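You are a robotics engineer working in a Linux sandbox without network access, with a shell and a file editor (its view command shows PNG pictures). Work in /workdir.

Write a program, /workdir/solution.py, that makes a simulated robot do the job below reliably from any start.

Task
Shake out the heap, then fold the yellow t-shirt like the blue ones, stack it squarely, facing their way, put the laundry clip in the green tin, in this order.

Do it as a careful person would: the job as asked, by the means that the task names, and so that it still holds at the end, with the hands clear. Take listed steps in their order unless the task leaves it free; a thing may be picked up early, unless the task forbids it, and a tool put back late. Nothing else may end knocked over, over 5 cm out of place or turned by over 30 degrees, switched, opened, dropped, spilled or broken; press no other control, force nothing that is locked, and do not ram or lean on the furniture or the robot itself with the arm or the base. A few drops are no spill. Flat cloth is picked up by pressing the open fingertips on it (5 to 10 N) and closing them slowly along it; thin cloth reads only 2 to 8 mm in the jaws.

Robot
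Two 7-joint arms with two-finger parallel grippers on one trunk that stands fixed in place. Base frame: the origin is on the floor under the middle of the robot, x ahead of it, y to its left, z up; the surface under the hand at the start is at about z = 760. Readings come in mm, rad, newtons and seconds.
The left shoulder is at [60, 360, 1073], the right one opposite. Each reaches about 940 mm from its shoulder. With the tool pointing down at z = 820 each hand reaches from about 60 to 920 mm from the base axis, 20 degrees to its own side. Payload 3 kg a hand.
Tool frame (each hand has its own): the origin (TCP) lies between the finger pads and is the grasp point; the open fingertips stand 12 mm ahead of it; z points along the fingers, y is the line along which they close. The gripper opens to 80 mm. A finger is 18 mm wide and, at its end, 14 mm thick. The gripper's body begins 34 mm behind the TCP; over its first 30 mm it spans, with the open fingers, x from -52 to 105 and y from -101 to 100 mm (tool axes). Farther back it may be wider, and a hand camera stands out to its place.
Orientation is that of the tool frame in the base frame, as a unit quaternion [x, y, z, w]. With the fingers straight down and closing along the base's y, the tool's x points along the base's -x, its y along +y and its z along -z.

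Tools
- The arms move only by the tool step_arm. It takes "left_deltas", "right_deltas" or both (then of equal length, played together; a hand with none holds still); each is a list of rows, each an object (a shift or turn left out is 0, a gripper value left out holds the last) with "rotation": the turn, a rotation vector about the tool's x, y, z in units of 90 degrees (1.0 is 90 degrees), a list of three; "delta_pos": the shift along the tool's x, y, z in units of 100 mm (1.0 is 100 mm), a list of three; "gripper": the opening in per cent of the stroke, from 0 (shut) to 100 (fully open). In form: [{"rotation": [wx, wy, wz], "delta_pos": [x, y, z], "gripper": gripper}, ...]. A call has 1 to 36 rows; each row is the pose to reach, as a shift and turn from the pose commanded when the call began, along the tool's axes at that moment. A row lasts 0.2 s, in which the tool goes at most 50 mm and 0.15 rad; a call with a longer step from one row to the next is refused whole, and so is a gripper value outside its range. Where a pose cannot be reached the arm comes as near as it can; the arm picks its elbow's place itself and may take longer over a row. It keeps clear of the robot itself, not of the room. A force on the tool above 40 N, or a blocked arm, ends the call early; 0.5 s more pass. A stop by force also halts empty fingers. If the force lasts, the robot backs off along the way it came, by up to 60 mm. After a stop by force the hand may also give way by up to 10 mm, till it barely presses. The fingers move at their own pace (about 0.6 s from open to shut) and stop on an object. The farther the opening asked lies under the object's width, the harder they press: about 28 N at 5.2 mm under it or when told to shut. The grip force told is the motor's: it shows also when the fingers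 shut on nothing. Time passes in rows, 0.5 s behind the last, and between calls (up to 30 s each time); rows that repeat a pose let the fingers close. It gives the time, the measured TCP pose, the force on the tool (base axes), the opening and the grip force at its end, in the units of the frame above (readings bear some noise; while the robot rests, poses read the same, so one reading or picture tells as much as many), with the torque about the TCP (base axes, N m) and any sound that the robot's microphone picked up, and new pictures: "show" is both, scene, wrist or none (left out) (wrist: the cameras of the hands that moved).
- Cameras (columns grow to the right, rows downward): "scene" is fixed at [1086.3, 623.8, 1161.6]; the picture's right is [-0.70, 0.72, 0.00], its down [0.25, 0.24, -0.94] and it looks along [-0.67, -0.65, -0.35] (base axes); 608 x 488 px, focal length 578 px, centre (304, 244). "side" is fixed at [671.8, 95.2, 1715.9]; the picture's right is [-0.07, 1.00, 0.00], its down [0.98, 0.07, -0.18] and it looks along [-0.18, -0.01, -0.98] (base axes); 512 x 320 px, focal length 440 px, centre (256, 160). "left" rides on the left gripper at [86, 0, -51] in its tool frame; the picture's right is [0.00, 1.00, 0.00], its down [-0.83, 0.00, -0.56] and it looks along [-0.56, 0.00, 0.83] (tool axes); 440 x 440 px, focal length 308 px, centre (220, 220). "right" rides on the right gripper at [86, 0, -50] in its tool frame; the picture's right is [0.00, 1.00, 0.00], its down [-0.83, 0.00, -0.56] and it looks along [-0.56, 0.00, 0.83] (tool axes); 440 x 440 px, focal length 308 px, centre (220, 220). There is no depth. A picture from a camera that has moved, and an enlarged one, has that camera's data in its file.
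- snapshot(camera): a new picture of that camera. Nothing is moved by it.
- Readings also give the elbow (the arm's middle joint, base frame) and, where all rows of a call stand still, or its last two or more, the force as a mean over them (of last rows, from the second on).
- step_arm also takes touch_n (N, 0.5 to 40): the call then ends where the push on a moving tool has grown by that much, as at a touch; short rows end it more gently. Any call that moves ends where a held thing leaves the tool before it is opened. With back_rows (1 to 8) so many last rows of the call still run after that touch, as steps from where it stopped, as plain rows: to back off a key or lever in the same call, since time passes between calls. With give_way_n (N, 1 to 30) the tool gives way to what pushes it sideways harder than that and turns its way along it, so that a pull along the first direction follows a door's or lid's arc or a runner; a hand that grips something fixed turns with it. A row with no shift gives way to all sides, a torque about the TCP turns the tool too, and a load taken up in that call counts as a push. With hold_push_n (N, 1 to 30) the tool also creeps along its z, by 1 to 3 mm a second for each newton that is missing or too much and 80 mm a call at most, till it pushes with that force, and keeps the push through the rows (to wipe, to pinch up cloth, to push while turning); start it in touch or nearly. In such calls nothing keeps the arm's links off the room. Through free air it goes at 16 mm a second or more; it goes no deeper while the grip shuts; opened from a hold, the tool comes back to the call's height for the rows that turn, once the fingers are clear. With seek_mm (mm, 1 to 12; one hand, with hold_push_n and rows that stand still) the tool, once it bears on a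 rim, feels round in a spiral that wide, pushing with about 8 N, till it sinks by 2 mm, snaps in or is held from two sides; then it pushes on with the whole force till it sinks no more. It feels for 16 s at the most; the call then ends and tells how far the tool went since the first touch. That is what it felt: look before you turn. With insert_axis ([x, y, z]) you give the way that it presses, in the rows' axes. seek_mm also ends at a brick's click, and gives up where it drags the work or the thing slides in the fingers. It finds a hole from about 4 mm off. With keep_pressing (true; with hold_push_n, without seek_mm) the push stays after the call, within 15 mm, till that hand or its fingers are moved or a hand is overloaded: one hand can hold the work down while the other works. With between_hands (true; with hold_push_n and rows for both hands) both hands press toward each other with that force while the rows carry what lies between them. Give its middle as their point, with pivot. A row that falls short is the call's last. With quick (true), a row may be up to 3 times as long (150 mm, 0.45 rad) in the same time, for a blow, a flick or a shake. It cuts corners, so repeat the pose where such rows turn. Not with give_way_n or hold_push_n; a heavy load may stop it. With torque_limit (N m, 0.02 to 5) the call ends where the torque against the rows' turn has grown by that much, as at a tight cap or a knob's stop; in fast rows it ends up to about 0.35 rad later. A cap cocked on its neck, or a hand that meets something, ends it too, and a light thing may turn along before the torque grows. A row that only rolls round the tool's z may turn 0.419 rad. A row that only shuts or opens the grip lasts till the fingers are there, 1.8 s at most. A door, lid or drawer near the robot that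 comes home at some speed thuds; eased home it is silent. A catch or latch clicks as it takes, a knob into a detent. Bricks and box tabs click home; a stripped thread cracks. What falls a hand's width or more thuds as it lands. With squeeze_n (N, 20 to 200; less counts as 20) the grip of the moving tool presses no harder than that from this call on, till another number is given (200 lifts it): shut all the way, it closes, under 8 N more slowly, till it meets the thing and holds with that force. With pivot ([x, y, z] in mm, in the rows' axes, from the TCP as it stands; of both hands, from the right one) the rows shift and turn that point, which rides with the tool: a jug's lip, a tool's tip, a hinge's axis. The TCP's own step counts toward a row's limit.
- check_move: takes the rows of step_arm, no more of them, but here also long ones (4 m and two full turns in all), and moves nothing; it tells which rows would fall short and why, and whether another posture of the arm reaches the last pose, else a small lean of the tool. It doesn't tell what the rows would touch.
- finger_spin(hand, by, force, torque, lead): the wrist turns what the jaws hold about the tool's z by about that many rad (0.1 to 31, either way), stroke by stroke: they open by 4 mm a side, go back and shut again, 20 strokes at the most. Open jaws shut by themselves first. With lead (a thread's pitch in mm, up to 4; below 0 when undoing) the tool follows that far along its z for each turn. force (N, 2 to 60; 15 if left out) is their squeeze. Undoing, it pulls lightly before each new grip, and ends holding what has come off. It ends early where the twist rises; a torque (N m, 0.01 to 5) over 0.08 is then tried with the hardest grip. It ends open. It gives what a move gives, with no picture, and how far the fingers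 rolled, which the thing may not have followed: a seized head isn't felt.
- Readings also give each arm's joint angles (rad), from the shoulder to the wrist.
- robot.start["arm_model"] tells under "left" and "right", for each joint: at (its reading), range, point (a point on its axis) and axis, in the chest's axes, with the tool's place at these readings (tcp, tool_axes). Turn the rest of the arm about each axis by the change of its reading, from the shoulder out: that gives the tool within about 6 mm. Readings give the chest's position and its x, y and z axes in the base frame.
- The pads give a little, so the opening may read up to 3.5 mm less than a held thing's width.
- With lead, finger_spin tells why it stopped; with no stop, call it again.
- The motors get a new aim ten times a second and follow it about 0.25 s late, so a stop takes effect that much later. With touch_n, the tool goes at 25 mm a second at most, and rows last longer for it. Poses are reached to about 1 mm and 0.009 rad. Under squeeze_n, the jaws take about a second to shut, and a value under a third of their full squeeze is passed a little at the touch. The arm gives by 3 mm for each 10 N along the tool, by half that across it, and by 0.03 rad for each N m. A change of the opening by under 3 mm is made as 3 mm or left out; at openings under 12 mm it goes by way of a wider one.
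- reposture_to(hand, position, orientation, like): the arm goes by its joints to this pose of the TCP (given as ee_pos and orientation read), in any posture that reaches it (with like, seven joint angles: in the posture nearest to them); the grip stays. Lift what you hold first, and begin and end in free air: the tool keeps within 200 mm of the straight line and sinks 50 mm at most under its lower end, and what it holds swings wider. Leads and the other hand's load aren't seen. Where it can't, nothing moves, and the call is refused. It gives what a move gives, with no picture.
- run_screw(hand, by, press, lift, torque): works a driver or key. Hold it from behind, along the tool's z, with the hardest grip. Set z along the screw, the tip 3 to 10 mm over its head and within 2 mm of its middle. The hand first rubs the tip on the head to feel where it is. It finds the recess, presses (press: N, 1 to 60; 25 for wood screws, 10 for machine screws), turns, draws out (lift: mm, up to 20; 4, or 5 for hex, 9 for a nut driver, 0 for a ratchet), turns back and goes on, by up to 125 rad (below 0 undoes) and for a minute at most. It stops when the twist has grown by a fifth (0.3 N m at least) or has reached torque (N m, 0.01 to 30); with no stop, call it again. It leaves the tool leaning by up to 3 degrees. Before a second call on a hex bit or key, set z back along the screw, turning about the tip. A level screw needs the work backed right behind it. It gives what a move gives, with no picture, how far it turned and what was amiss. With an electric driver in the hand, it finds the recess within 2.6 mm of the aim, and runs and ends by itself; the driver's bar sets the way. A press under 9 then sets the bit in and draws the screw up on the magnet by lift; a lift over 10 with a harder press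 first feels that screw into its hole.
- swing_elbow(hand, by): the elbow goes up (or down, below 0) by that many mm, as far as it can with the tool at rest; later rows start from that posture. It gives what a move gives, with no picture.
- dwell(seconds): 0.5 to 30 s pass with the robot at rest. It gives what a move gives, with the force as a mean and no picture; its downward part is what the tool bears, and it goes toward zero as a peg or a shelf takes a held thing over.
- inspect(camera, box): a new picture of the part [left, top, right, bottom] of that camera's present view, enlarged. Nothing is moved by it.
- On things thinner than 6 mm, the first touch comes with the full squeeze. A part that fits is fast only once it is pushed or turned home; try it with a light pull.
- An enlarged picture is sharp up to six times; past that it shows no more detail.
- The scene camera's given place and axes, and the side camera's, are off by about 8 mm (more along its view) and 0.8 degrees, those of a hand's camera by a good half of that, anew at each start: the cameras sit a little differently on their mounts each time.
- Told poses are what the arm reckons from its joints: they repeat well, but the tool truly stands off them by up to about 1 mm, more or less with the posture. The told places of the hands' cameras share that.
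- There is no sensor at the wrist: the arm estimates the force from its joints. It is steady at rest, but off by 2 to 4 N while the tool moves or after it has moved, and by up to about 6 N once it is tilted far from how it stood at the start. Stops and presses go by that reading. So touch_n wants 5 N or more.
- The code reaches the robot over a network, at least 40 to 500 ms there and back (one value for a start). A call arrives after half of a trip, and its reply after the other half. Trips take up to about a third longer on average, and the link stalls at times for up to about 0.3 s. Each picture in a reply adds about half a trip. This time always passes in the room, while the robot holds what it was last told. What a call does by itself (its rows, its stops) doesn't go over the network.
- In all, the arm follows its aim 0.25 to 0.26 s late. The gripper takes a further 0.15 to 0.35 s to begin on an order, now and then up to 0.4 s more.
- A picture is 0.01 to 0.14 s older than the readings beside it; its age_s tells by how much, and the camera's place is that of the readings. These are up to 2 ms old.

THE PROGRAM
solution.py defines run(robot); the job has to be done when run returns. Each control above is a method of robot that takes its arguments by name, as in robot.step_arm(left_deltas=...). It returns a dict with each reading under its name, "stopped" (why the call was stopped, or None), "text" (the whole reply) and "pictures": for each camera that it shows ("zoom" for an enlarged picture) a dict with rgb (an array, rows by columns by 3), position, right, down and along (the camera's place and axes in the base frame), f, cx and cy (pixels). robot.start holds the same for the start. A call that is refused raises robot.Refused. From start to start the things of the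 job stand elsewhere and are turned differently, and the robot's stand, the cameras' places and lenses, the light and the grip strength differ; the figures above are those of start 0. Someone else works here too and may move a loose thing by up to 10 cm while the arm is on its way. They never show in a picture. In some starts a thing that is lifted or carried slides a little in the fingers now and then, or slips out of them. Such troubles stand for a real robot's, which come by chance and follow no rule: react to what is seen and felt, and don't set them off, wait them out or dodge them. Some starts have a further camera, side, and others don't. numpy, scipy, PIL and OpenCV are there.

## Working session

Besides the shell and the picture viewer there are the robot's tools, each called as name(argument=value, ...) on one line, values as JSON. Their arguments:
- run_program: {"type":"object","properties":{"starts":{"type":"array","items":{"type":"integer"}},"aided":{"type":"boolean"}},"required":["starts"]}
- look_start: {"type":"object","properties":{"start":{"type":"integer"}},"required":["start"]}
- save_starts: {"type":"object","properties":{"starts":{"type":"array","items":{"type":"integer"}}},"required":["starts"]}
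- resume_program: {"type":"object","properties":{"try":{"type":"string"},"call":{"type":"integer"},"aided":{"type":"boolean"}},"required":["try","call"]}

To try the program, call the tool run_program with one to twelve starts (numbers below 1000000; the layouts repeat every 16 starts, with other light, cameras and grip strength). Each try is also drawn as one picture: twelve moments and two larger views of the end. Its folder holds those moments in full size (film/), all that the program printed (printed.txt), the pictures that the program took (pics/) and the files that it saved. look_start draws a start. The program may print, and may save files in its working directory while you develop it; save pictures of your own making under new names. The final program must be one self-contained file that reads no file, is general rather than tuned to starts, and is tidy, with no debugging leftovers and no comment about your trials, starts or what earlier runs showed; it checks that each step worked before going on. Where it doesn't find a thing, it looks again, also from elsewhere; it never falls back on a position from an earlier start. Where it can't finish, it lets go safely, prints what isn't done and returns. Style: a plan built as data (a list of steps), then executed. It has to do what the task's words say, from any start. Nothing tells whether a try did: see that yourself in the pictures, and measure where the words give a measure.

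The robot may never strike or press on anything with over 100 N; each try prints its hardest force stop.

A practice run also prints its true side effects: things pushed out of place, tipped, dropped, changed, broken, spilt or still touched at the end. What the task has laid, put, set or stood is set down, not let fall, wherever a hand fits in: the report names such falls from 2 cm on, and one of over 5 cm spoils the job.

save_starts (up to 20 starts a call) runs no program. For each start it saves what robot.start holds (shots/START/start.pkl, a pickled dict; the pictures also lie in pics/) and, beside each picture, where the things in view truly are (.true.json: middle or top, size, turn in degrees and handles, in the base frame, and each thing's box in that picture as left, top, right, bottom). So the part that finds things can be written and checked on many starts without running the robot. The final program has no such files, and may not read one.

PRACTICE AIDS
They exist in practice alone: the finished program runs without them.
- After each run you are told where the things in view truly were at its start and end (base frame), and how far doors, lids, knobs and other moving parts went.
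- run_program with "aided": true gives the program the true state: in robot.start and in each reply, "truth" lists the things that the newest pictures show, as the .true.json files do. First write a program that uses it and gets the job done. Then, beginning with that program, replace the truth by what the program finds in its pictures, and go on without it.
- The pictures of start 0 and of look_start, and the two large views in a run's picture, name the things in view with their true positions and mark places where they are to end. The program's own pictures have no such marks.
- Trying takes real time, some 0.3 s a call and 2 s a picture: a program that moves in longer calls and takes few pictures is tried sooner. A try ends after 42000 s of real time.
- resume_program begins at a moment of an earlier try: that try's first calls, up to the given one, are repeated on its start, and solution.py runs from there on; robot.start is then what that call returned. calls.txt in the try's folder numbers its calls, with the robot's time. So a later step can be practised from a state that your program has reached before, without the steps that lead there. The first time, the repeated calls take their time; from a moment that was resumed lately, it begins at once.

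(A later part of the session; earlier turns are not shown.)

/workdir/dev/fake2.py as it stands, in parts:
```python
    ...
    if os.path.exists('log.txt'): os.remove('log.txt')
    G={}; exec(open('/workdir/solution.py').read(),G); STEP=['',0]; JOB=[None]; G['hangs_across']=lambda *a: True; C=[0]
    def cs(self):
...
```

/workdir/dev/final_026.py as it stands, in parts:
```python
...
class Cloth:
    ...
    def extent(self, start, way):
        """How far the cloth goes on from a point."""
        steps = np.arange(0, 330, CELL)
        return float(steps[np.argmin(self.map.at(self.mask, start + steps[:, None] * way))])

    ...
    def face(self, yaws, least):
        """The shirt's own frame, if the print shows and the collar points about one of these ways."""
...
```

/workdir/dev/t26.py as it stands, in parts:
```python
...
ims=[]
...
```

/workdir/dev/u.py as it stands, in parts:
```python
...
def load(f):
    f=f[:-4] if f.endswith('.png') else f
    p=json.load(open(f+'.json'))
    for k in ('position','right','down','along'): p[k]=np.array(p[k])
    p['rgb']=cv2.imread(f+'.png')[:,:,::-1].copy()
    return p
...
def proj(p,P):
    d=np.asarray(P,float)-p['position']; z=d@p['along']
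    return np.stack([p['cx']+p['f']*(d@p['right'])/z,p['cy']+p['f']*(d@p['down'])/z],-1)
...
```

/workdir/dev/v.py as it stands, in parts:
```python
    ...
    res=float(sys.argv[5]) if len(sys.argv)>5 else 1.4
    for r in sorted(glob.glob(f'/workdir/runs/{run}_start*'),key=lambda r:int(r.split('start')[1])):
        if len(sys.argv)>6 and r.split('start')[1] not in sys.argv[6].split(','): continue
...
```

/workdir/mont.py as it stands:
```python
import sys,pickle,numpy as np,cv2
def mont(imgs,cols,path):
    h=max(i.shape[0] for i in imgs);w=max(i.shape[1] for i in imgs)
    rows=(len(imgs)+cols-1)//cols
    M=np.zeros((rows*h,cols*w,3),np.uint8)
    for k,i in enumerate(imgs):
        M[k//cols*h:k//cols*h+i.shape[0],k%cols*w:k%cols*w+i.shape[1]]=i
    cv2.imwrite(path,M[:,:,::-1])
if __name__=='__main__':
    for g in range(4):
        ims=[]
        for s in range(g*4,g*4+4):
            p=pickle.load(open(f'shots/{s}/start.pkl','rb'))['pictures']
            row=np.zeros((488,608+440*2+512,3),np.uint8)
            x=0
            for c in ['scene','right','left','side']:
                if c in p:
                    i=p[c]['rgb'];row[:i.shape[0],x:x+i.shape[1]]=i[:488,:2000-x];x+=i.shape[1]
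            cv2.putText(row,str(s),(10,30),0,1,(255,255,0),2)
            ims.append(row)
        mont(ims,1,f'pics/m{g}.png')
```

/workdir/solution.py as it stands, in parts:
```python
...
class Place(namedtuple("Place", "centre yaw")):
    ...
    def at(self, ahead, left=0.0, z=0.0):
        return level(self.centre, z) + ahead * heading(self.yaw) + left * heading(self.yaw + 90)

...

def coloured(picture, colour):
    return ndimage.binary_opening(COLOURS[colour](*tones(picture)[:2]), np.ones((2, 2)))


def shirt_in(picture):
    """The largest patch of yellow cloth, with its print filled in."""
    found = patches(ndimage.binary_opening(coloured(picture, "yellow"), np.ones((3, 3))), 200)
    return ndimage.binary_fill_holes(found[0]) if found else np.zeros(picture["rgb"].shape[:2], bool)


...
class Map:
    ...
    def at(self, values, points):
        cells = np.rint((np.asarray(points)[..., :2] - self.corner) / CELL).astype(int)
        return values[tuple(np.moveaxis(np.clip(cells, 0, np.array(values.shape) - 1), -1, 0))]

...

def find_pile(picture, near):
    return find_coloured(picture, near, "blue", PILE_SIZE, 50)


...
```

run_program(starts=[50,52,53,54,55,56,57,58,60,61,63,64])

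```text
start 50: the program ran to its end; ended at 291 s after 118 calls; force stops 0; side effects: none; picture: runs/026_start50/film.png
truly, at the start (base frame, mm): yellow t-shirt middle [703.0, 97.0, 793.0], its own corners (two of the hem, then the upper outer ends) [[765.0, 97.0, 762.0], [710.0, 90.0, 761.0], [671.0, 191.0, 761.0], [746.0, 25.0, 761.0]], the middle of its top edge [614.0, 117.0, 762.0], 20% lying open; laundry clip middle [600.0, 375.0, 768.0], turned 159.0 degrees; tee tin top [632.0, 501.0, 764.0], turned -82.0 degrees; green tin middle [632.0, 501.0, 775.0], turned -82.0 degrees; shallow wicker basket middle [689.0, -286.0, 790.0], turned -87.0 degrees
truly, at the end (base frame, mm): yellow t-shirt middle [852.0, 372.0, 817.0], its own corners (two of the hem, then the upper outer ends) [[912.0, 393.0, 812.0], [903.0, 308.0, 820.0], [907.0, 361.0, 809.0], [855.0, 354.0, 806.0]], the middle of its top edge [971.0, 356.0, 807.0], 32% lying open; laundry clip middle [636.0, 510.0, 772.0], turned 97.0 degrees; tee tin top [635.0, 506.0, 764.0], turned -82.0 degrees; green tin middle [635.0, 506.0, 775.0], turned -82.0 degrees; shallow wicker basket middle [687.0, -291.0, 790.0], turned -88.0 degrees; folded blue t-shirt middle [862.0, 367.0, 795.0], turned -95.0 degrees; flat wooden tray middle [846.0, 367.0, 764.0], turned -96.0 degrees; folded blue t-shirt middle [866.0, 355.0, 774.0], turned -98.0 degrees

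start 52: the program ran to its end; ended at 319 s after 138 calls; force stops 0; side effects: none; picture: runs/026_start52/film.png
truly, at the start (base frame, mm): yellow t-shirt middle [703.0, 147.0, 793.0], its own corners (two of the hem, then the upper outer ends) [[765.0, 147.0, 762.0], [710.0, 140.0, 761.0], [671.0, 241.0, 761.0], [746.0, 75.0, 761.0]], the middle of its top edge [614.0, 167.0, 762.0], 20% lying open; laundry clip middle [599.0, 377.0, 768.0], turned 18.0 degrees; tee tin top [625.0, 527.0, 764.0], turned -99.0 degrees; green tin middle [625.0, 527.0, 775.0], turned -99.0 degrees; shallow wicker basket middle [681.0, -227.0, 790.0], turned -90.0 degrees; cup of rice middle [940.0, 20.0, 786.0], turned 0.0 degrees; walnut middle [898.0, -109.0, 783.0], turned -150.0 degrees; walnut middle [898.0, -151.0, 783.0], turned -30.0 degrees
truly, at the end (base frame, mm): yellow t-shirt middle [819.0, 416.0, 817.0], its own corners (two of the hem, then the upper outer ends) [[881.0, 439.0, 807.0], [876.0, 342.0, 816.0], [866.0, 415.0, 806.0], [825.0, 406.0, 807.0]], the middle of its top edge [938.0, 409.0, 807.0], 33% lying open; laundry clip middle [622.0, 533.0, 772.0], turned -101.0 degrees; tee tin top [622.0, 531.0, 764.0], turned -99.0 degrees; green tin middle [622.0, 531.0, 775.0], turned -99.0 degrees; folded blue t-shirt middle [825.0, 420.0, 795.0], turned -90.0 degrees; shallow wicker basket middle [680.0, -232.0, 790.0], turned -91.0 degrees; flat wooden tray middle [809.0, 418.0, 764.0], turned -91.0 degrees; folded blue t-shirt middle [830.0, 412.0, 774.0], turned -93.0 degrees
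truly, parts that move: nutcracker lever turns from -7 (shut) to 100 (open) degrees: 100 at the start, 100 to 100 on the way, 100 at the end

start 53: the program ran to its end; ended at 305 s after 121 calls; force stops 0; side effects: none; picture: runs/026_start53/film.png
truly, at the start (base frame, mm): yellow t-shirt middle [707.0, 103.0, 793.0], its own corners (two of the hem, then the upper outer ends) [[645.0, 103.0, 762.0], [700.0, 110.0, 761.0], [739.0, 9.0, 761.0], [664.0, 175.0, 761.0]], the middle of its top edge [796.0, 83.0, 762.0], 19% lying open; laundry clip middle [636.0, 346.0, 768.0], turned 55.0 degrees; tee tin top [630.0, 549.0, 764.0], turned -109.0 degrees; green tin middle [630.0, 549.0, 775.0], turned -109.0 degrees
truly, at the end (base frame, mm): yellow t-shirt middle [837.0, 359.0, 816.0], its own corners (two of the hem, then the upper outer ends) [[900.0, 391.0, 807.0], [915.0, 298.0, 817.0], [883.0, 363.0, 807.0], [840.0, 350.0, 807.0]], the middle of its top edge [959.0, 353.0, 808.0], 33% lying open; laundry clip middle [629.0, 553.0, 772.0], turned 70.0 degrees; tee tin top [630.0, 552.0, 764.0], turned -107.0 degrees; green tin middle [630.0, 552.0, 775.0], turned -107.0 degrees; shallow wicker basket middle [683.0, -295.0, 790.0], turned -91.0 degrees; folded blue t-shirt middle [844.0, 362.0, 795.0], turned -92.0 degrees; flat wooden tray middle [824.0, 361.0, 764.0], turned -92.0 degrees; folded blue t-shirt middle [843.0, 353.0, 774.0], turned -94.0 degrees

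start 54: the program ran to its end; ended at 339 s after 126 calls; force stops 0; side effects: none; picture: runs/026_start54/film.png
truly, at the start (base frame, mm): yellow t-shirt middle [707.0, -97.0, 793.0], its own corners (two of the hem, then the upper outer ends) [[645.0, -97.0, 762.0], [700.0, -90.0, 761.0], [739.0, -191.0, 761.0], [664.0, -25.0, 761.0]], the middle of its top edge [796.0, -117.0, 762.0], 19% lying open; laundry clip middle [628.0, 133.0, 768.0], turned 81.0 degrees; tee tin top [626.0, 349.0, 764.0], turned -83.0 degrees; green tin middle [626.0, 349.0, 775.0], turned -83.0 degrees; cup of rice middle [940.0, -230.0, 786.0], turned 0.0 degrees; walnut middle [898.0, -359.0, 783.0], turned -150.0 degrees; shallow wicker basket middle [691.0, -488.0, 790.0], turned -90.0 degrees; folded blue t-shirt middle [840.0, 168.0, 795.0], turned -98.0 degrees; nut bowl middle [910.0, -380.0, 781.0], turned 0.0 degrees; walnut middle [898.0, -401.0, 783.0], turned -30.0 degrees; walnut middle [934.0, -380.0, 783.0], turned 90.0 degrees; folded blue t-shirt middle [849.0, 153.0, 774.0], turned -101.0 degrees; flat wooden tray middle [846.0, 164.0, 764.0], turned -99.0 degrees
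truly, at the end (base frame, mm): yellow t-shirt middle [852.0, 179.0, 817.0], its own corners (two of the hem, then the upper outer ends) [[912.0, 186.0, 809.0], [942.0, 122.0, 807.0], [888.0, 185.0, 815.0], [863.0, 148.0, 807.0]], the middle of its top edge [972.0, 168.0, 807.0], 32% lying open; laundry clip middle [637.0, 361.0, 772.0], turned 98.0 degrees; tee tin top [635.0, 354.0, 764.0], turned -82.0 degrees; green tin middle [635.0, 354.0, 775.0], turned -82.0 degrees; folded blue t-shirt middle [860.0, 180.0, 795.0], turned -94.0 degrees; flat wooden tray middle [841.0, 182.0, 764.0], turned -96.0 degrees; folded blue t-shirt middle [862.0, 169.0, 774.0], turned -97.0 degrees; shallow wicker basket middle [691.0, -488.0, 790.0], turned -90.0 degrees

start 55: the program ran to its end; ended at 284 s after 128 calls; force stops 0; side effects: none; picture: runs/026_start55/film.png
truly, at the start (base frame, mm): yellow t-shirt middle [703.0, 97.0, 793.0], its own corners (two of the hem, then the upper outer ends) [[765.0, 97.0, 762.0], [710.0, 90.0, 761.0], [671.0, 191.0, 761.0], [746.0, 25.0, 761.0]], the middle of its top edge [614.0, 117.0, 762.0], 20% lying open; laundry clip middle [608.0, 394.0, 768.0], turned -72.0 degrees; tee tin top [640.0, 515.0, 764.0], turned -86.0 degrees; green tin middle [640.0, 515.0, 775.0], turned -86.0 degrees; folded blue t-shirt middle [851.0, 383.0, 795.0], turned -100.0 degrees; folded blue t-shirt middle [859.0, 369.0, 774.0], turned -103.0 degrees; flat wooden tray middle [857.0, 379.0, 764.0], turned -101.0 degrees
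truly, at the end (base frame, mm): yellow t-shirt middle [865.0, 354.0, 819.0], its own corners (two of the hem, then the upper outer ends) [[919.0, 355.0, 807.0], [945.0, 270.0, 818.0], [904.0, 350.0, 815.0], [874.0, 346.0, 807.0]], the middle of its top edge [979.0, 323.0, 808.0], 30% lying open; laundry clip middle [641.0, 521.0, 772.0], turned -87.0 degrees; tee tin top [640.0, 519.0, 764.0], turned -86.0 degrees; green tin middle [640.0, 519.0, 775.0], turned -86.0 degrees; shallow wicker basket middle [686.0, -293.0, 790.0], turned -87.0 degrees; folded blue t-shirt middle [869.0, 357.0, 795.0], turned -101.0 degrees; flat wooden tray middle [849.0, 359.0, 764.0], turned -103.0 degrees; folded blue t-shirt middle [868.0, 345.0, 774.0], turned -103.0 degrees

start 56: the program ran to its end; ended at 245 s after 108 calls; force stops 0; side effects: none; picture: runs/026_start56/film.png
truly, at the start (base frame, mm): yellow t-shirt middle [703.0, -3.0, 793.0], its own corners (two of the hem, then the upper outer ends) [[765.0, -3.0, 762.0], [710.0, -10.0, 761.0], [671.0, 91.0, 761.0], [746.0, -75.0, 761.0]], the middle of its top edge [614.0, 17.0, 762.0], 20% lying open; laundry clip middle [635.0, 252.0, 768.0], turned -72.0 degrees; tee tin top [620.0, 398.0, 764.0], turned -93.0 degrees; green tin middle [620.0, 398.0, 775.0], turned -93.0 degrees; folded blue t-shirt middle [836.0, 279.0, 795.0], turned -92.0 degrees
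truly, at the end (base frame, mm): yellow t-shirt middle [833.0, 248.0, 818.0], its own corners (two of the hem, then the upper outer ends) [[913.0, 265.0, 807.0], [885.0, 200.0, 817.0], [864.0, 272.0, 821.0], [833.0, 256.0, 806.0]], the middle of its top edge [950.0, 245.0, 810.0], 31% lying open; laundry clip middle [619.0, 399.0, 772.0], turned -93.0 degrees; tee tin top [620.0, 399.0, 764.0], turned -92.0 degrees; green tin middle [620.0, 399.0, 775.0], turned -92.0 degrees; shallow wicker basket middle [686.0, -345.0, 790.0], turned -91.0 degrees; folded blue t-shirt middle [839.0, 258.0, 795.0], turned -93.0 degrees; flat wooden tray middle [819.0, 257.0, 764.0], turned -94.0 degrees; folded blue t-shirt middle [839.0, 248.0, 774.0], turned -96.0 degrees

start 57: the program ran to its end; ended at 308 s after 119 calls; force stops 0; side effects: none; picture: runs/026_start57/film.png
truly, at the start (base frame, mm): yellow t-shirt middle [703.0, -103.0, 793.0], its own corners (two of the hem, then the upper outer ends) [[765.0, -103.0, 762.0], [710.0, -110.0, 761.0], [671.0, -9.0, 761.0], [746.0, -175.0, 761.0]], the middle of its top edge [614.0, -83.0, 762.0], 20% lying open; laundry clip middle [600.0, 187.0, 768.0], turned -81.0 degrees; tee tin top [621.0, 321.0, 764.0], turned -96.0 degrees; green tin middle [621.0, 321.0, 775.0], turned -96.0 degrees
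truly, at the end (base frame, mm): yellow t-shirt middle [842.0, 231.0, 817.0], its own corners (two of the hem, then the upper outer ends) [[914.0, 249.0, 807.0], [923.0, 190.0, 807.0], [884.0, 221.0, 817.0], [842.0, 208.0, 807.0]], the middle of its top edge [957.0, 232.0, 807.0], 31% lying open; laundry clip middle [620.0, 328.0, 772.0], turned -93.0 degrees; tee tin top [620.0, 323.0, 764.0], turned -96.0 degrees; green tin middle [620.0, 323.0, 775.0], turned -96.0 degrees; folded blue t-shirt middle [844.0, 235.0, 795.0], turned -89.0 degrees; flat wooden tray middle [827.0, 233.0, 764.0], turned -91.0 degrees; folded blue t-shirt middle [848.0, 226.0, 774.0], turned -92.0 degrees; shallow wicker basket middle [694.0, -465.0, 790.0], turned -87.0 degrees
truly, parts that move: nutcracker lever turns from -7 (shut) to 100 (open) degrees: 100 at the start, 100 to 100 on the way, 100 at the end

start 58: the program ran to its end; ended at 281 s after 113 calls; force stops 0; side effects: none; picture: runs/026_start58/film.png
truly, at the start (base frame, mm): yellow t-shirt middle [707.0, 103.0, 793.0], its own corners (two of the hem, then the upper outer ends) [[645.0, 103.0, 762.0], [700.0, 110.0, 761.0], [739.0, 9.0, 761.0], [664.0, 175.0, 761.0]], the middle of its top edge [796.0, 83.0, 762.0], 19% lying open; laundry clip middle [642.0, 338.0, 768.0], turned -153.0 degrees; tee tin top [630.0, 487.0, 764.0], turned -84.0 degrees; shallow wicker basket middle [691.0, -242.0, 790.0], turned -85.0 degrees; green tin middle [630.0, 487.0, 775.0], turned -84.0 degrees; cup of rice middle [940.0, -30.0, 786.0], turned 0.0 degrees; walnut middle [898.0, -159.0, 783.0], turned -150.0 degrees; walnut middle [898.0, -201.0, 783.0], turned -30.0 degrees
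truly, at the end (base frame, mm): yellow t-shirt middle [892.0, 348.0, 820.0], its own corners (two of the hem, then the upper outer ends) [[945.0, 369.0, 807.0], [977.0, 306.0, 812.0], [944.0, 356.0, 817.0], [884.0, 332.0, 807.0]], the middle of its top edge [1008.0, 350.0, 807.0], 29% lying open; laundry clip middle [630.0, 488.0, 772.0], turned 95.0 degrees; tee tin top [631.0, 488.0, 764.0], turned -85.0 degrees; green tin middle [631.0, 488.0, 775.0], turned -85.0 degrees; shallow wicker basket middle [688.0, -255.0, 790.0], turned -87.0 degrees; folded blue t-shirt middle [895.0, 353.0, 795.0], turned -91.0 degrees; flat wooden tray middle [879.0, 354.0, 764.0], turned -92.0 degrees; folded blue t-shirt middle [901.0, 344.0, 774.0], turned -93.0 degrees
truly, parts that move: nutcracker lever turns from -7 (shut) to 100 (open) degrees: 100 at the start, 100 to 100 on the way, 100 at the end

start 60: the program ran to its end; ended at 243 s after 109 calls; force stops 0; side effects: none; picture: runs/026_start60/film.png
truly, at the start (base frame, mm): yellow t-shirt middle [707.0, 3.0, 793.0], its own corners (two of the hem, then the upper outer ends) [[645.0, 3.0, 762.0], [700.0, 10.0, 761.0], [739.0, -91.0, 761.0], [664.0, 75.0, 761.0]], the middle of its top edge [796.0, -17.0, 762.0], 19% lying open; laundry clip middle [620.0, 243.0, 768.0], turned 95.0 degrees; tee tin top [629.0, 415.0, 764.0], turned -94.0 degrees; green tin middle [629.0, 415.0, 775.0], turned -94.0 degrees
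truly, at the end (base frame, mm): yellow t-shirt middle [849.0, 258.0, 816.0], its own corners (two of the hem, then the upper outer ends) [[910.0, 283.0, 807.0], [943.0, 226.0, 807.0], [895.0, 262.0, 806.0], [853.0, 230.0, 807.0]], the middle of its top edge [969.0, 260.0, 807.0], 31% lying open; laundry clip middle [629.0, 419.0, 772.0], turned 85.0 degrees; tee tin top [628.0, 419.0, 764.0], turned -94.0 degrees; green tin middle [628.0, 419.0, 775.0], turned -94.0 degrees; folded blue t-shirt middle [855.0, 258.0, 795.0], turned -88.0 degrees; shallow wicker basket middle [688.0, -389.0, 790.0], turned -88.0 degrees; flat wooden tray middle [838.0, 256.0, 764.0], turned -88.0 degrees; folded blue t-shirt middle [858.0, 252.0, 774.0], turned -90.0 degrees

start 61: the program ran to its end; ended at 297 s after 115 calls; force stops 0; side effects: none; picture: runs/026_start61/film.png
truly, at the start (base frame, mm): yellow t-shirt middle [703.0, 97.0, 793.0], its own corners (two of the hem, then the upper outer ends) [[765.0, 97.0, 762.0], [710.0, 90.0, 761.0], [671.0, 191.0, 761.0], [746.0, 25.0, 761.0]], the middle of its top edge [614.0, 117.0, 762.0], 20% lying open; laundry clip middle [641.0, 361.0, 768.0], turned 75.0 degrees; tee tin top [619.0, 523.0, 764.0], turned -82.0 degrees; green tin middle [619.0, 523.0, 775.0], turned -82.0 degrees; shallow wicker basket middle [686.0, -258.0, 790.0], turned -90.0 degrees
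truly, at the end (base frame, mm): yellow t-shirt middle [831.0, 347.0, 817.0], its own corners (two of the hem, then the upper outer ends) [[884.0, 359.0, 807.0], [886.0, 279.0, 811.0], [881.0, 349.0, 808.0], [838.0, 323.0, 807.0]], the middle of its top edge [951.0, 344.0, 807.0], 32% lying open; laundry clip middle [620.0, 533.0, 772.0], turned 97.0 degrees; tee tin top [621.0, 529.0, 764.0], turned -82.0 degrees; green tin middle [621.0, 529.0, 775.0], turned -82.0 degrees; shallow wicker basket middle [686.0, -258.0, 790.0], turned -90.0 degrees; folded blue t-shirt middle [841.0, 350.0, 795.0], turned -91.0 degrees; flat wooden tray middle [822.0, 346.0, 764.0], turned -93.0 degrees; folded blue t-shirt middle [843.0, 341.0, 774.0], turned -94.0 degrees
truly, parts that move: wire bail turns from 0 (shut) to 115 (open) degrees: 0 at the start, 0 to 0 on the way, 0 at the end; nutcracker lever turns from -7 (shut) to 100 (open) degrees: 100 at the start, 100 to 100 on the way, 100 at the end

start 63: the program ran to its end; ended at 300 s after 126 calls; force stops 0; side effects: none; picture: runs/026_start63/film.png
truly, at the start (base frame, mm): yellow t-shirt middle [707.0, -97.0, 793.0], its own corners (two of the hem, then the upper outer ends) [[645.0, -97.0, 762.0], [700.0, -90.0, 761.0], [739.0, -191.0, 761.0], [664.0, -25.0, 761.0]], the middle of its top edge [796.0, -117.0, 762.0], 19% lying open; laundry clip middle [600.0, 171.0, 768.0], turned -88.0 degrees; tee tin top [671.0, 296.0, 764.0], turned -100.0 degrees; green tin middle [671.0, 296.0, 775.0], turned -100.0 degrees; cup of rice middle [940.0, -230.0, 786.0], turned 0.0 degrees
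truly, at the end (base frame, mm): yellow t-shirt middle [868.0, 180.0, 817.0], its own corners (two of the hem, then the upper outer ends) [[924.0, 214.0, 808.0], [947.0, 155.0, 813.0], [909.0, 207.0, 811.0], [881.0, 167.0, 806.0]], the middle of its top edge [991.0, 201.0, 807.0], 32% lying open; laundry clip middle [660.0, 304.0, 772.0], turned -97.0 degrees; tee tin top [661.0, 301.0, 764.0], turned -100.0 degrees; green tin middle [661.0, 301.0, 775.0], turned -100.0 degrees; folded blue t-shirt middle [876.0, 184.0, 795.0], turned -79.0 degrees; flat wooden tray middle [860.0, 182.0, 764.0], turned -81.0 degrees; folded blue t-shirt middle [884.0, 185.0, 774.0], turned -82.0 degrees; shallow wicker basket middle [682.0, -474.0, 790.0], turned -92.0 degrees
truly, parts that move: nutcracker lever turns from -7 (shut) to 100 (open) degrees: 100 at the start, 100 to 100 on the way, 100 at the end

start 64: the program ran to its end; ended at 329 s after 137 calls; force stops 0; side effects: none; picture: runs/026_start64/film.png
truly, at the start (base frame, mm): yellow t-shirt middle [707.0, -97.0, 793.0], its own corners (two of the hem, then the upper outer ends) [[645.0, -97.0, 762.0], [700.0, -90.0, 761.0], [739.0, -191.0, 761.0], [664.0, -25.0, 761.0]], the middle of its top edge [796.0, -117.0, 762.0], 19% lying open; laundry clip middle [623.0, 158.0, 768.0], turned 70.0 degrees; tee tin top [616.0, 305.0, 764.0], turned -84.0 degrees; green tin middle [616.0, 305.0, 775.0], turned -84.0 degrees; cup of rice middle [940.0, -230.0, 786.0], turned 0.0 degrees; walnut middle [898.0, -359.0, 783.0], turned -150.0 degrees; shallow wicker basket middle [695.0, -467.0, 790.0], turned -93.0 degrees; nut bowl middle [910.0, -380.0, 781.0], turned 0.0 degrees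; walnut middle [898.0, -401.0, 783.0], turned -30.0 degrees; walnut middle [934.0, -380.0, 783.0], turned 90.0 degrees; folded blue t-shirt middle [866.0, 181.0, 795.0], turned -75.0 degrees; folded blue t-shirt middle [880.0, 182.0, 774.0], turned -78.0 degrees
truly, at the end (base frame, mm): yellow t-shirt middle [864.0, 197.0, 819.0], its own corners (two of the hem, then the upper outer ends) [[921.0, 227.0, 807.0], [950.0, 193.0, 812.0], [896.0, 232.0, 818.0], [878.0, 180.0, 807.0]], the middle of its top edge [979.0, 226.0, 807.0], 31% lying open; laundry clip middle [619.0, 317.0, 772.0], turned 99.0 degrees; tee tin top [622.0, 310.0, 764.0], turned -83.0 degrees; green tin middle [622.0, 310.0, 775.0], turned -83.0 degrees; folded blue t-shirt middle [870.0, 199.0, 795.0], turned -74.0 degrees; flat wooden tray middle [850.0, 195.0, 764.0], turned -76.0 degrees; folded blue t-shirt middle [874.0, 198.0, 774.0], turned -77.0 degrees; shallow wicker basket middle [695.0, -467.0, 790.0], turned -93.0 degrees
```

```bash
cd /workdir && cmp solution.py dev/final_026.py && for s in 50 52 53 54 55 56 57 58 60 61 63 64; do echo -n "$s: "; cat runs/026_start$s/printed.txt | tr '\n' ' '; echo " pics $(ls runs/026_start$s/pics 2>/dev/null | wc -l)"; done; ls runs/026_start50 runs/026_start50/film; ls runs/026_start50/pics | tr '\n' ' '; head -12 runs/026_start50/calls.txt; cat dev/t15.py; cat dev/u.py
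```

```text
50:  pics 140
52:  pics 174
53:  pics 148
54:  pics 148
55:  pics 150
56:  pics 132
57:  pics 144
58:  pics 136
60:  pics 134
61:  pics 136
63:  pics 148
64:  pics 156
runs/026_start50:
calls.txt
film
film.png
pics
printed.txt
solution.py

runs/026_start50/film:
00_0s.png
01_19s.png
02_39s.png
03_63s.png
04_83s.png
05_100s.png
06_128s.png
07_151s.png
08_181s.png
09_216s.png
10_254s.png
11_291s.png
000_left.json 000_left.png 000_right.json 000_right.png 000_scene.json 000_scene.png 000_side.json 000_side.png 001_left.json 001_left.png 001_right.json 001_right.png 002_left.json 002_left.png 002_right.json 002_right.png 003_left.json 003_left.png 003_right.json 003_right.png 005_left.json 005_left.png 005_right.json 005_right.png 006_left.json 006_left.png 006_right.json 006_right.png 007_left.json 007_left.png 007_right.json 007_right.png 009_left.json 009_left.png 009_right.json 009_right.png 012_left.json 012_left.png 012_right.json 012_right.png 013_left.json 013_left.png 013_right.json 013_right.png 014_left.json 014_left.png 023_left.json 023_left.png 023_right.json 023_right.png 033_left.json 033_left.png 033_right.json 033_right.png 037_left.json 037_left.png 040_left.json 040_left.png 040_right.json 040_right.png 048_left.json 048_left.png 048_right.json 048_right.png 052_left.json 052_left.png 055_left.json 055_left.png 055_right.json 055_right.png 068_left.json 068_left.png 068_right.json 068_right.png 071_left.json 071_left.png 071_right.json 071_right.png 078_left.json 078_left.png 078_right.json 078_right.png 081_left.json 081_left.png 081_right.json 081_right.png 082_left.json 082_left.png 082_right.json 082_right.png 095_left.json 095_left.png 095_right.json 095_right.png 110_left.json 110_left.png 110_right.json 110_right.png 112_left.json 112_left.png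 112_right.json 112_right.png 117_left.json 117_left.png 117_right.json 117_right.png 125_left.json 125_left.png 125_right.json 125_right.png 129_left.json 129_left.png 129_right.json 129_right.png 136_left.json 136_left.png 136_right.json 136_right.png 137_left.json 137_left.png 137_right.json 137_right.png 140_left.json 140_left.png 140_right.json 140_right.png 141_left.json 141_left.png 141_right.json 141_right.png 142_left.json 142_left.png 142_right.json 142_right.png 143_left.json 143_left.png 151_left.json 151_left.png 151_right.json 151_right.png 1 1.5 s step_arm
2 3.5 s step_arm
3 5.2 s step_arm
4 7.1 s step_arm
5 9.6 s step_arm
6 12.2 s step_arm
7 14.9 s step_arm
8 18.6 s step_arm
9 20.2 s step_arm
10 22.8 s step_arm
11 24.4 s step_arm
12 25.6 s step_arm
from v import *
ims=[]
for r in sorted(glob.glob(f'/workdir/runs/{sys.argv[1]}_start*'),key=lambda r:int(r.split('start')[1])):
    S=shots(r); k=[i for i,(d,g) in enumerate(S) if d['tag']=='overlook']
    if len(k)<2: continue
    for i in (k[-1],k[-1]+1):
        d,g=S[i]; im=np.clip(load(g['left'])['rgb']*1.2,0,255).astype(np.uint8)
        if i==k[-1]: im=cv2.resize(im[70:370,70:370],(440,440),interpolation=cv2.INTER_CUBIC)
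        im=cv2.resize(im,(380,380)); cv2.putText(im,r.split('start')[1],(5,20),0,.7,(255,255,255),2); ims.append(im)
mont(ims,4,'/workdir/pics/a.png')
import json,glob,pickle,cv2,numpy as np,sys
sys.path.insert(0,'/workdir')
from mont import mont
def load(f):
    f=f[:-4] if f.endswith('.png') else f
    p=json.load(open(f+'.json'))
    for k in ('position','right','down','along'): p[k]=np.array(p[k])
    p['rgb']=cv2.imread(f+'.png')[:,:,::-1].copy()
    return p
def start(s): return pickle.load(open(f'/workdir/shots/{s}/start.pkl','rb'))
def things(s):
    T={}
    for f in glob.glob(f'/workdir/shots/{s}/pics/*.true.json'):
        for t in json.load(open(f))['things']: T[t['name']]=t
    return T
def proj(p,P):
    d=np.asarray(P,float)-p['position']; z=d@p['along']
    return np.stack([p['cx']+p['f']*(d@p['right'])/z,p['cy']+p['f']*(d@p['down'])/z],-1)
def ortho(p,x0,x1,y0,y1,z=760,res=1.0):
    X,Y=np.meshgrid(np.arange(x1,x0,-res),np.arange(y1,y0,-res),indexing='ij')
    uv=proj(p,np.stack([X,Y,np.full_like(X,z)],-1)).astype(np.float32)
    return cv2.remap(p['rgb'],uv[...,0]-.5,uv[...,1]-.5,cv2.INTER_CUBIC)
```

```bash
cd /workdir/dev && cat > t28.py <<'E'
# t28.py RUN : last overhead picture of the stack, in the pile's frame, with the pile's outline; sizes
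from u import *
G={}; exec(open('/workdir/solution.py').read(),G)
run=sys.argv[1]; ims=[]; ims2=[]
for r in sorted(glob.glob(f'/workdir/runs/{run}_start*'),key=lambda r:int(r.split('start')[1])):
    P=[load(f) for f in sorted(glob.glob(r+'/pics/*_left.png'))]
    k=[i for i,p in enumerate(P) if p['along'][2]<-0.995]
    s=r.split('start')[1]
    if len(k)<3: print(s,'only',len(k)); continue
    a,b=P[k[-3]],P[k[-1]]
    pile=G['find_pile'](a,a['position'])
    def top(p,z):
        U,V=np.meshgrid(np.arange(160,-160,-.8),np.arange(150,-150,-.8),indexing='ij')
        W=pile.at(0,0,z)+U[...,None]*G['heading'](pile.yaw)+V[...,None]*G['heading'](pile.yaw+90)
        uv=proj(p,W).astype(np.float32); return cv2.remap(p['rgb'],uv[...,0]-.5,uv[...,1]-.5,cv2.INTER_CUBIC)
    A,B=top(a,800),top(b,820)
    blue=G['patches'](G['coloured']({'rgb':A},'blue'))[0]; yel=G['shirt_in']({'rgb':B})
    def ext(m):
        i,j=np.nonzero(m); u,v=160-.8*i,150-.8*j; return np.r_[np.percentile(u,[.2,99.8]),np.percentile(v,[.2,99.8])]
    eb,ey=ext(blue),ext(yel)
    print(s,'n',len(k),'blue',eb.round(),'yellow',ey.round(),'beyond (near far right left)',((ey-eb)*[-1,1,-1,1]).round(),'size %.0f x %.0f vs %.0f x %.0f'%(ey[1]-ey[0],ey[3]-ey[2],eb[1]-eb[0],eb[3]-eb[2]),'fill %.2f'%(yel.sum()*.64/((ey[1]-ey[0])*(ey[3]-ey[2]))))
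    B=np.clip(B*(170/np.percentile(B[yel][:,0],60)),0,255).astype(np.uint8)
    c,_=cv2.findContours(G['ndimage'].binary_fill_holes(blue).astype(np.uint8),cv2.RETR_EXTERNAL,cv2.CHAIN_APPROX_NONE); cv2.drawContours(B,c,-1,(0,255,255),1)
    cv2.putText(B,s,(5,20),0,.7,(255,255,255),2); ims.append(B)
mont(ims,4,'/workdir/pics/a.png')
E
python3 t28.py 026
```

```text
50 n 3 blue [-106.  105.  -89.   88.] yellow [-110.  113. -101.  108.] beyond (near far right left) [ 4.  8. 12. 19.] size 222 x 209 vs 210 x 178 fill 0.93
52 n 3 blue [-110.  107.  -92.   92.] yellow [-113.  120. -114.  111.] beyond (near far right left) [ 3. 13. 22. 19.] size 233 x 225 vs 217 x 183 fill 0.92
53 n 3 blue [-109.  107.  -91.   90.] yellow [-116.  124. -111.  106.] beyond (near far right left) [ 7. 17. 20. 16.] size 240 x 217 vs 216 x 181 fill 0.94
54 n 3 blue [-102.  102.  -86.   86.] yellow [-102.  112. -100.   99.] beyond (near far right left) [-0. 10. 14. 13.] size 214 x 199 vs 204 x 172 fill 0.90
55 n 3 blue [-108.  106.  -89.   90.] yellow [-106.  122. -109.  108.] beyond (near far right left) [-2. 16. 20. 18.] size 228 x 218 vs 214 x 179 fill 0.85
56 n 3 blue [-106.  104.  -89.   88.] yellow [-110.  118. -110.   97.] beyond (near far right left) [ 5. 14. 21.  9.] size 228 x 207 vs 210 x 178 fill 0.86
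57 n 3 blue [-108.  107.  -91.   92.] yellow [-104.  118. -112.  104.] beyond (near far right left) [-4. 11. 21. 12.] size 222 x 216 vs 215 x 183 fill 0.90
58 n 3 blue [-109.  107.  -92.   92.] yellow [-105.  123. -108.  108.] beyond (near far right left) [-4. 16. 16. 17.] size 228 x 216 vs 216 x 183 fill 0.87
60 n 3 blue [-106.  105.  -89.   88.] yellow [-110.  115. -101.  104.] beyond (near far right left) [ 3. 10. 12. 16.] size 225 x 206 vs 211 x 178 fill 0.94
61 n 3 blue [-107.  106.  -90.   89.] yellow [-114.  116. -112.  104.] beyond (near far right left) [ 6. 10. 22. 15.] size 230 x 216 vs 213 x 179 fill 0.91
63 n 3 blue [-106.  104.  -89.   89.] yellow [-112.  117. -104.  105.] beyond (near far right left) [ 6. 13. 15. 16.] size 229 x 210 vs 210 x 178 fill 0.95
64 n 3 blue [-106.  104.  -88.   88.] yellow [-107.  114. -102.  104.] beyond (near far right left) [ 2. 10. 14. 16.] size 221 x 206 vs 210 x 177 fill 0.93
```

View /workdir/pics/a.png

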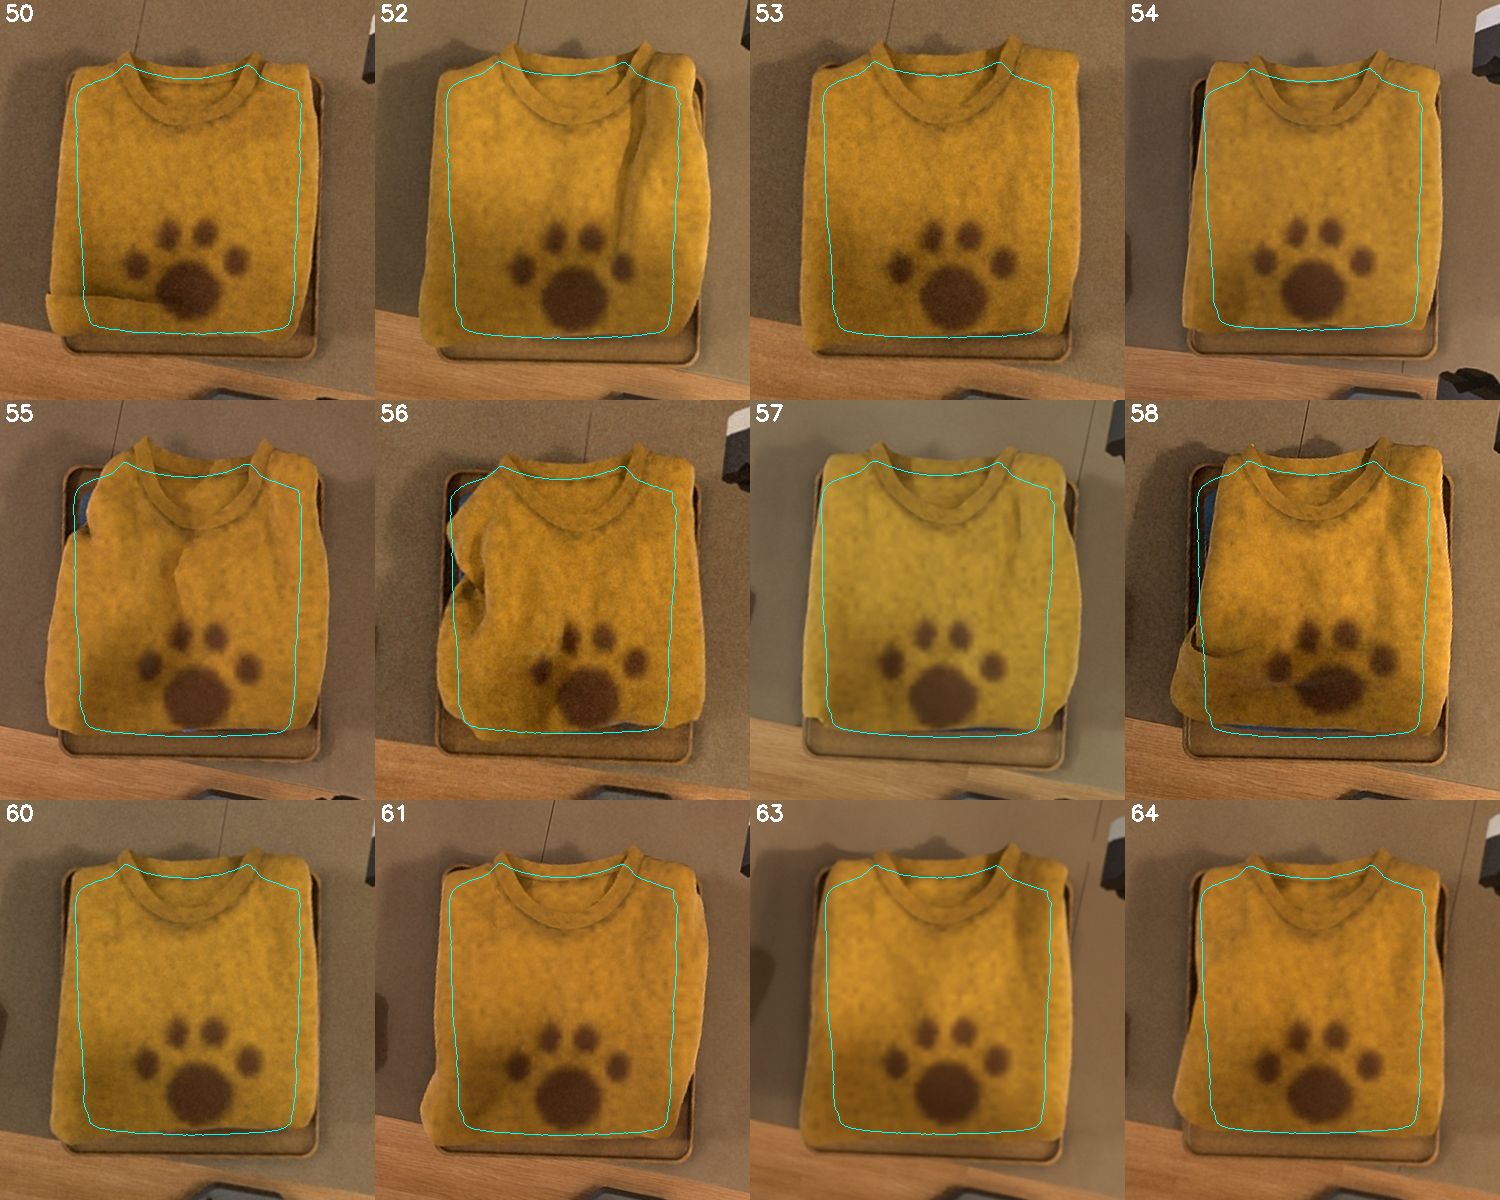

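```bash
cd /workdir && grep -h TRUE runs/025_start32/log.txt | head -4; grep -h TRUE runs/025_start*/log.txt | grep 'yellow' | grep -o "'size': \[[^]]*\]" | tr '\n' ' '; cat dev/pk.py
```

```text
   TRUE {'name': 'yellow t-shirt', 'centre': [696.0, 260.0, 820.0], 'corners': [[805.0, 349.0, 814.0], [584.0, 343.0, 814.0], [610.0, 163.0, 839.0], [823.0, 196.0, 831.0]], 'top_z': 847.0, 'own_corners': [[760.0, 283.0, 807.0], [776.0, 247.0, 813.0], [738.0, 263.0, 807.0], [704.0, 243.0, 807.0]], 'lies_open': 0.29, 'neck': [812.0, 282.0, 807.0]}
   TRUE {'name': 'folded blue t-shirt', 'centre': [700.0, 265.0, 795.0], 'size': [189.0, 229.0, 21.0], 'yaw': -78.0, 'tilt': 0, 'foot_top_z': [785.0, 806.0]}
   TRUE {'name': 'folded blue t-shirt', 'centre': [705.0, 265.0, 774.0], 'size': [189.0, 229.0, 21.0], 'yaw': -81.0, 'tilt': 0, 'foot_top_z': [762.0, 786.0]}
   TRUE {'name': 'flat wooden tray', 'centre': [685.0, 261.0, 764.0], 'size': [240.0, 270.0, 9.0], 'yaw': -80.0, 'tilt': 0, 'foot_top_z': [760.0, 769.0]}
# packet in the pile frame, from TRUE lines
import sys,glob,ast,re,numpy as np
for r in sorted(glob.glob(f'/workdir/runs/{sys.argv[1]}_start*'),key=lambda r:int(r.split('start')[1])):
    L=open(r+'/log.txt').read().split('\n'); var=[l for l in L if l.startswith('var')]
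    T=[ast.literal_eval(l.strip()[5:]) for l in L if l.startswith('   TRUE')]
    for k in range(0,len(T),4):
        y,b=T[k],T[k+1]
        if not y or 'corners' not in y or y['centre'][2]<805: continue
        a=np.radians(b['yaw']+90); R=np.array([[np.cos(a),-np.sin(a)],[np.sin(a),np.cos(a)]])
        loc=lambda p:(np.array(p)[...,:2]-b['centre'][:2])@R
        C=loc(y['corners']); z=[int(c[2]) for c in y['corners']]
        print(r.split('start')[1],var[0][4:],'corners',' '.join('(%d,%d,%d)'%(*c,h) for c,h in zip(C,z)),'mid',loc(y['centre']).round(),'neck',loc(y['neck']).round(),'top',y['top_z'],'own',' '.join('(%d,%d)'%tuple(c) for c in loc(y['own_corners'])))
```

```bash
cd /workdir/dev && cat > t29.py <<'E'
# t29.py RUN : the half-folded shirt just before the last pinch, in its own frame
from u import *
G={}; exec(open('/workdir/dev/final_026.py').read(),G)
run=sys.argv[1]; ims=[]
for r in sorted(glob.glob(f'/workdir/runs/{run}_start*'),key=lambda r:int(r.split('start')[1])):
    P=[load(f) for f in sorted(glob.glob(r+'/pics/*_left.png'))]
    k=[i for i,p in enumerate(P) if p['along'][2]<-0.995]; s=r.split('start')[1]
    p=P[k[-3]+1]; c=p['position'][:2]+[0,-250]
    cl=G['Cloth']([p],c,767,553); sh=cl.face([90],.45)
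    U,V=np.meshgrid(np.arange(240,-100,-1.3),np.arange(250,-250,-1.3),indexing='ij')
    W=sh.at(0,0,767)+U[...,None]*G['heading'](sh.yaw)+V[...,None]*G['heading'](sh.yaw+90)
    uv=proj(p,W).astype(np.float32); B=cv2.remap(p['rgb'],uv[...,0]-.5,uv[...,1]-.5,cv2.INTER_CUBIC)
    f=[60-cl.extent(sh.at(60,v),-G['heading'](sh.yaw)) for v in(130,88,0,-88,-130)]
    print(s,sh.centre[:2].round(),round(sh.yaw,1),'fold',f,'half widths',[cl.extent(sh.at(0),G['heading'](sh.yaw+a)) for a in(90,-90)])
    B=np.clip(B*1.3,0,255).astype(np.uint8); cv2.putText(B,s,(5,20),0,.7,(255,255,255),2); ims.append(B)
mont(ims,4,'/workdir/pics/a.png')
E
python3 t29.py 026; for s in 50 55 56 58; do ls ../runs/026_start$s/film | tr '\n' ' '; echo; done; cat t26.py; cat v.py | head -30
```

```text
50 [ 665. -106.] 88.9 fold [60.0, -42.0, -38.0, -40.0, -42.0] half widths [144.0, 170.0]
52 [650. -41.] 89.2 fold [60.0, -34.0, 22.0, -38.0, -30.0] half widths [0.0, 0.0]
53 [ 650. -111.] 92.3 fold [60.0, -30.0, 24.0, -38.0, -42.0] half widths [0.0, 0.0]
54 [ 654. -114.] 89.4 fold [60.0, -32.0, 24.0, -30.0, -26.0] half widths [0.0, 0.0]
55 [ 667. -126.] 85.9 fold [60.0, -40.0, 24.0, -28.0, -30.0] half widths [0.0, 0.0]
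56 [ 666. -121.] 91.4 fold [60.0, -26.0, 20.0, -42.0, -38.0] half widths [0.0, 0.0]
57 [ 659. -112.] 90.6 fold [60.0, -34.0, 24.0, -32.0, -32.0] half widths [0.0, 0.0]
58 [638. -62.] 89.2 fold [60.0, -36.0, 16.0, -36.0, -32.0] half widths [0.0, 0.0]
60 [ 652. -118.] 89.2 fold [60.0, -38.0, 22.0, -32.0, -36.0] half widths [0.0, 0.0]
61 [656. -75.] 89.7 fold [60.0, -38.0, 22.0, -38.0, -38.0] half widths [0.0, 0.0]
63 [ 638. -104.] 91.7 fold [60.0, -34.0, 24.0, -42.0, -40.0] half widths [0.0, 0.0]
64 [ 648. -101.] 89.2 fold [60.0, -34.0, 18.0, -28.0, -30.0] half widths [0.0, 0.0]
00_0s.png 01_19s.png 02_39s.png 03_63s.png 04_83s.png 05_100s.png 06_128s.png 07_151s.png 08_181s.png 09_216s.png 10_254s.png 11_291s.png 
00_0s.png 01_17s.png 02_34s.png 03_56s.png 04_77s.png 05_99s.png 06_120s.png 07_146s.png 08_176s.png 09_206s.png 10_244s.png 11_284s.png 
00_0s.png 01_19s.png 02_39s.png 03_58s.png 04_76s.png 05_95s.png 06_114s.png 07_137s.png 08_165s.png 09_187s.png 10_220s.png 11_245s.png 
00_0s.png 01_19s.png 02_39s.png 03_64s.png 04_84s.png 05_107s.png 06_125s.png 07_151s.png 08_178s.png 09_213s.png 10_250s.png 11_281s.png 
from v import *
ims=[]
for s in sys.argv[2].split(','):
    r=f'/workdir/runs/{sys.argv[1]}_start{s}'; S=shots(r)
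    k=max(i for i,(d,g) in enumerate(S) if d['tag']=='apex')
    j=max(i for i,(d,g) in enumerate(S[:k]) if d['tag']=='look')
    d,g=S[j]; im=np.clip(load(g['left'])['rgb']*1.25,0,255).astype(np.uint8); ims.append(cv2.resize(im[60:360,50:380],(418,380),interpolation=cv2.INTER_CUBIC))
    for i in (k-1,k,k+1):
        d,g=S[i]; im=np.clip(load(g['scene'])['rgb']*1.4,0,255).astype(np.uint8); im=cv2.resize(im,(473,380))[:,27:445].copy(); cv2.putText(im,s+d['tag'],(5,20),0,.7,(255,255,255),2); ims.append(im)
mont(ims,4,'/workdir/pics/a.png')
# v.py run starts tag[:index] kind cols : montage of the pictures taken at the logged tag
from u import *
from t3 import parse
def groups(run):
    G={}
    for f in sorted(glob.glob(run+'/pics/*.json')):
        if 'true' not in f: G.setdefault(int(f.split('/')[-1][:3]),{})[f[:-5].split('_')[-1]]=f[:-5]
    return G
def tcp(f):
    p=json.load(open(f+'.json')); d,a=np.array(p['down']),np.array(p['along'])
    return np.array(p['position'])-86*(-.826*d-.564*a)+51*(-.564*d+.826*a)
def shots(run):
    P=parse(run); out=[]; k=0
    for n,g in sorted(groups(run).items()):
        cs=[c for c in g if c in('left','right')]
        if n==0 or not cs: continue
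        E=[max(np.linalg.norm(tcp(g[c])-d[c[0].upper()]) for c in cs) for d in P]
        c=[j for j in range(k,len(P)) if E[j]<4.5]
        if not c: continue
        j=c[0]
        if j+1<len(P) and E[j+1]<4.5 and P[j+1]['tag'].startswith(('shaken','pinched')): j+=1
        out.append((P[j],g)); k=j+1
    return out
def top(g,d,box,z=764,res=1.3,marks=True):
    x0,x1,y0,y1=box; ims=[]; cs=[c for c in ('left','right') if c in g]
    for c in cs: ims.append(ortho(load(g[c]),x0,x1,y0,y1,z,res))
    im=ims[0].copy()
    if len(ims)>1:
        w=int((y1-(d['L'][1]+d['R'][1])/2)/res); im[:,w:]=ims[1][:,w:]*(np.median(ims[0])/max(np.median(ims[1]),1))**0
    im=np.clip(im*1.35,0,255).astype(np.uint8)
```

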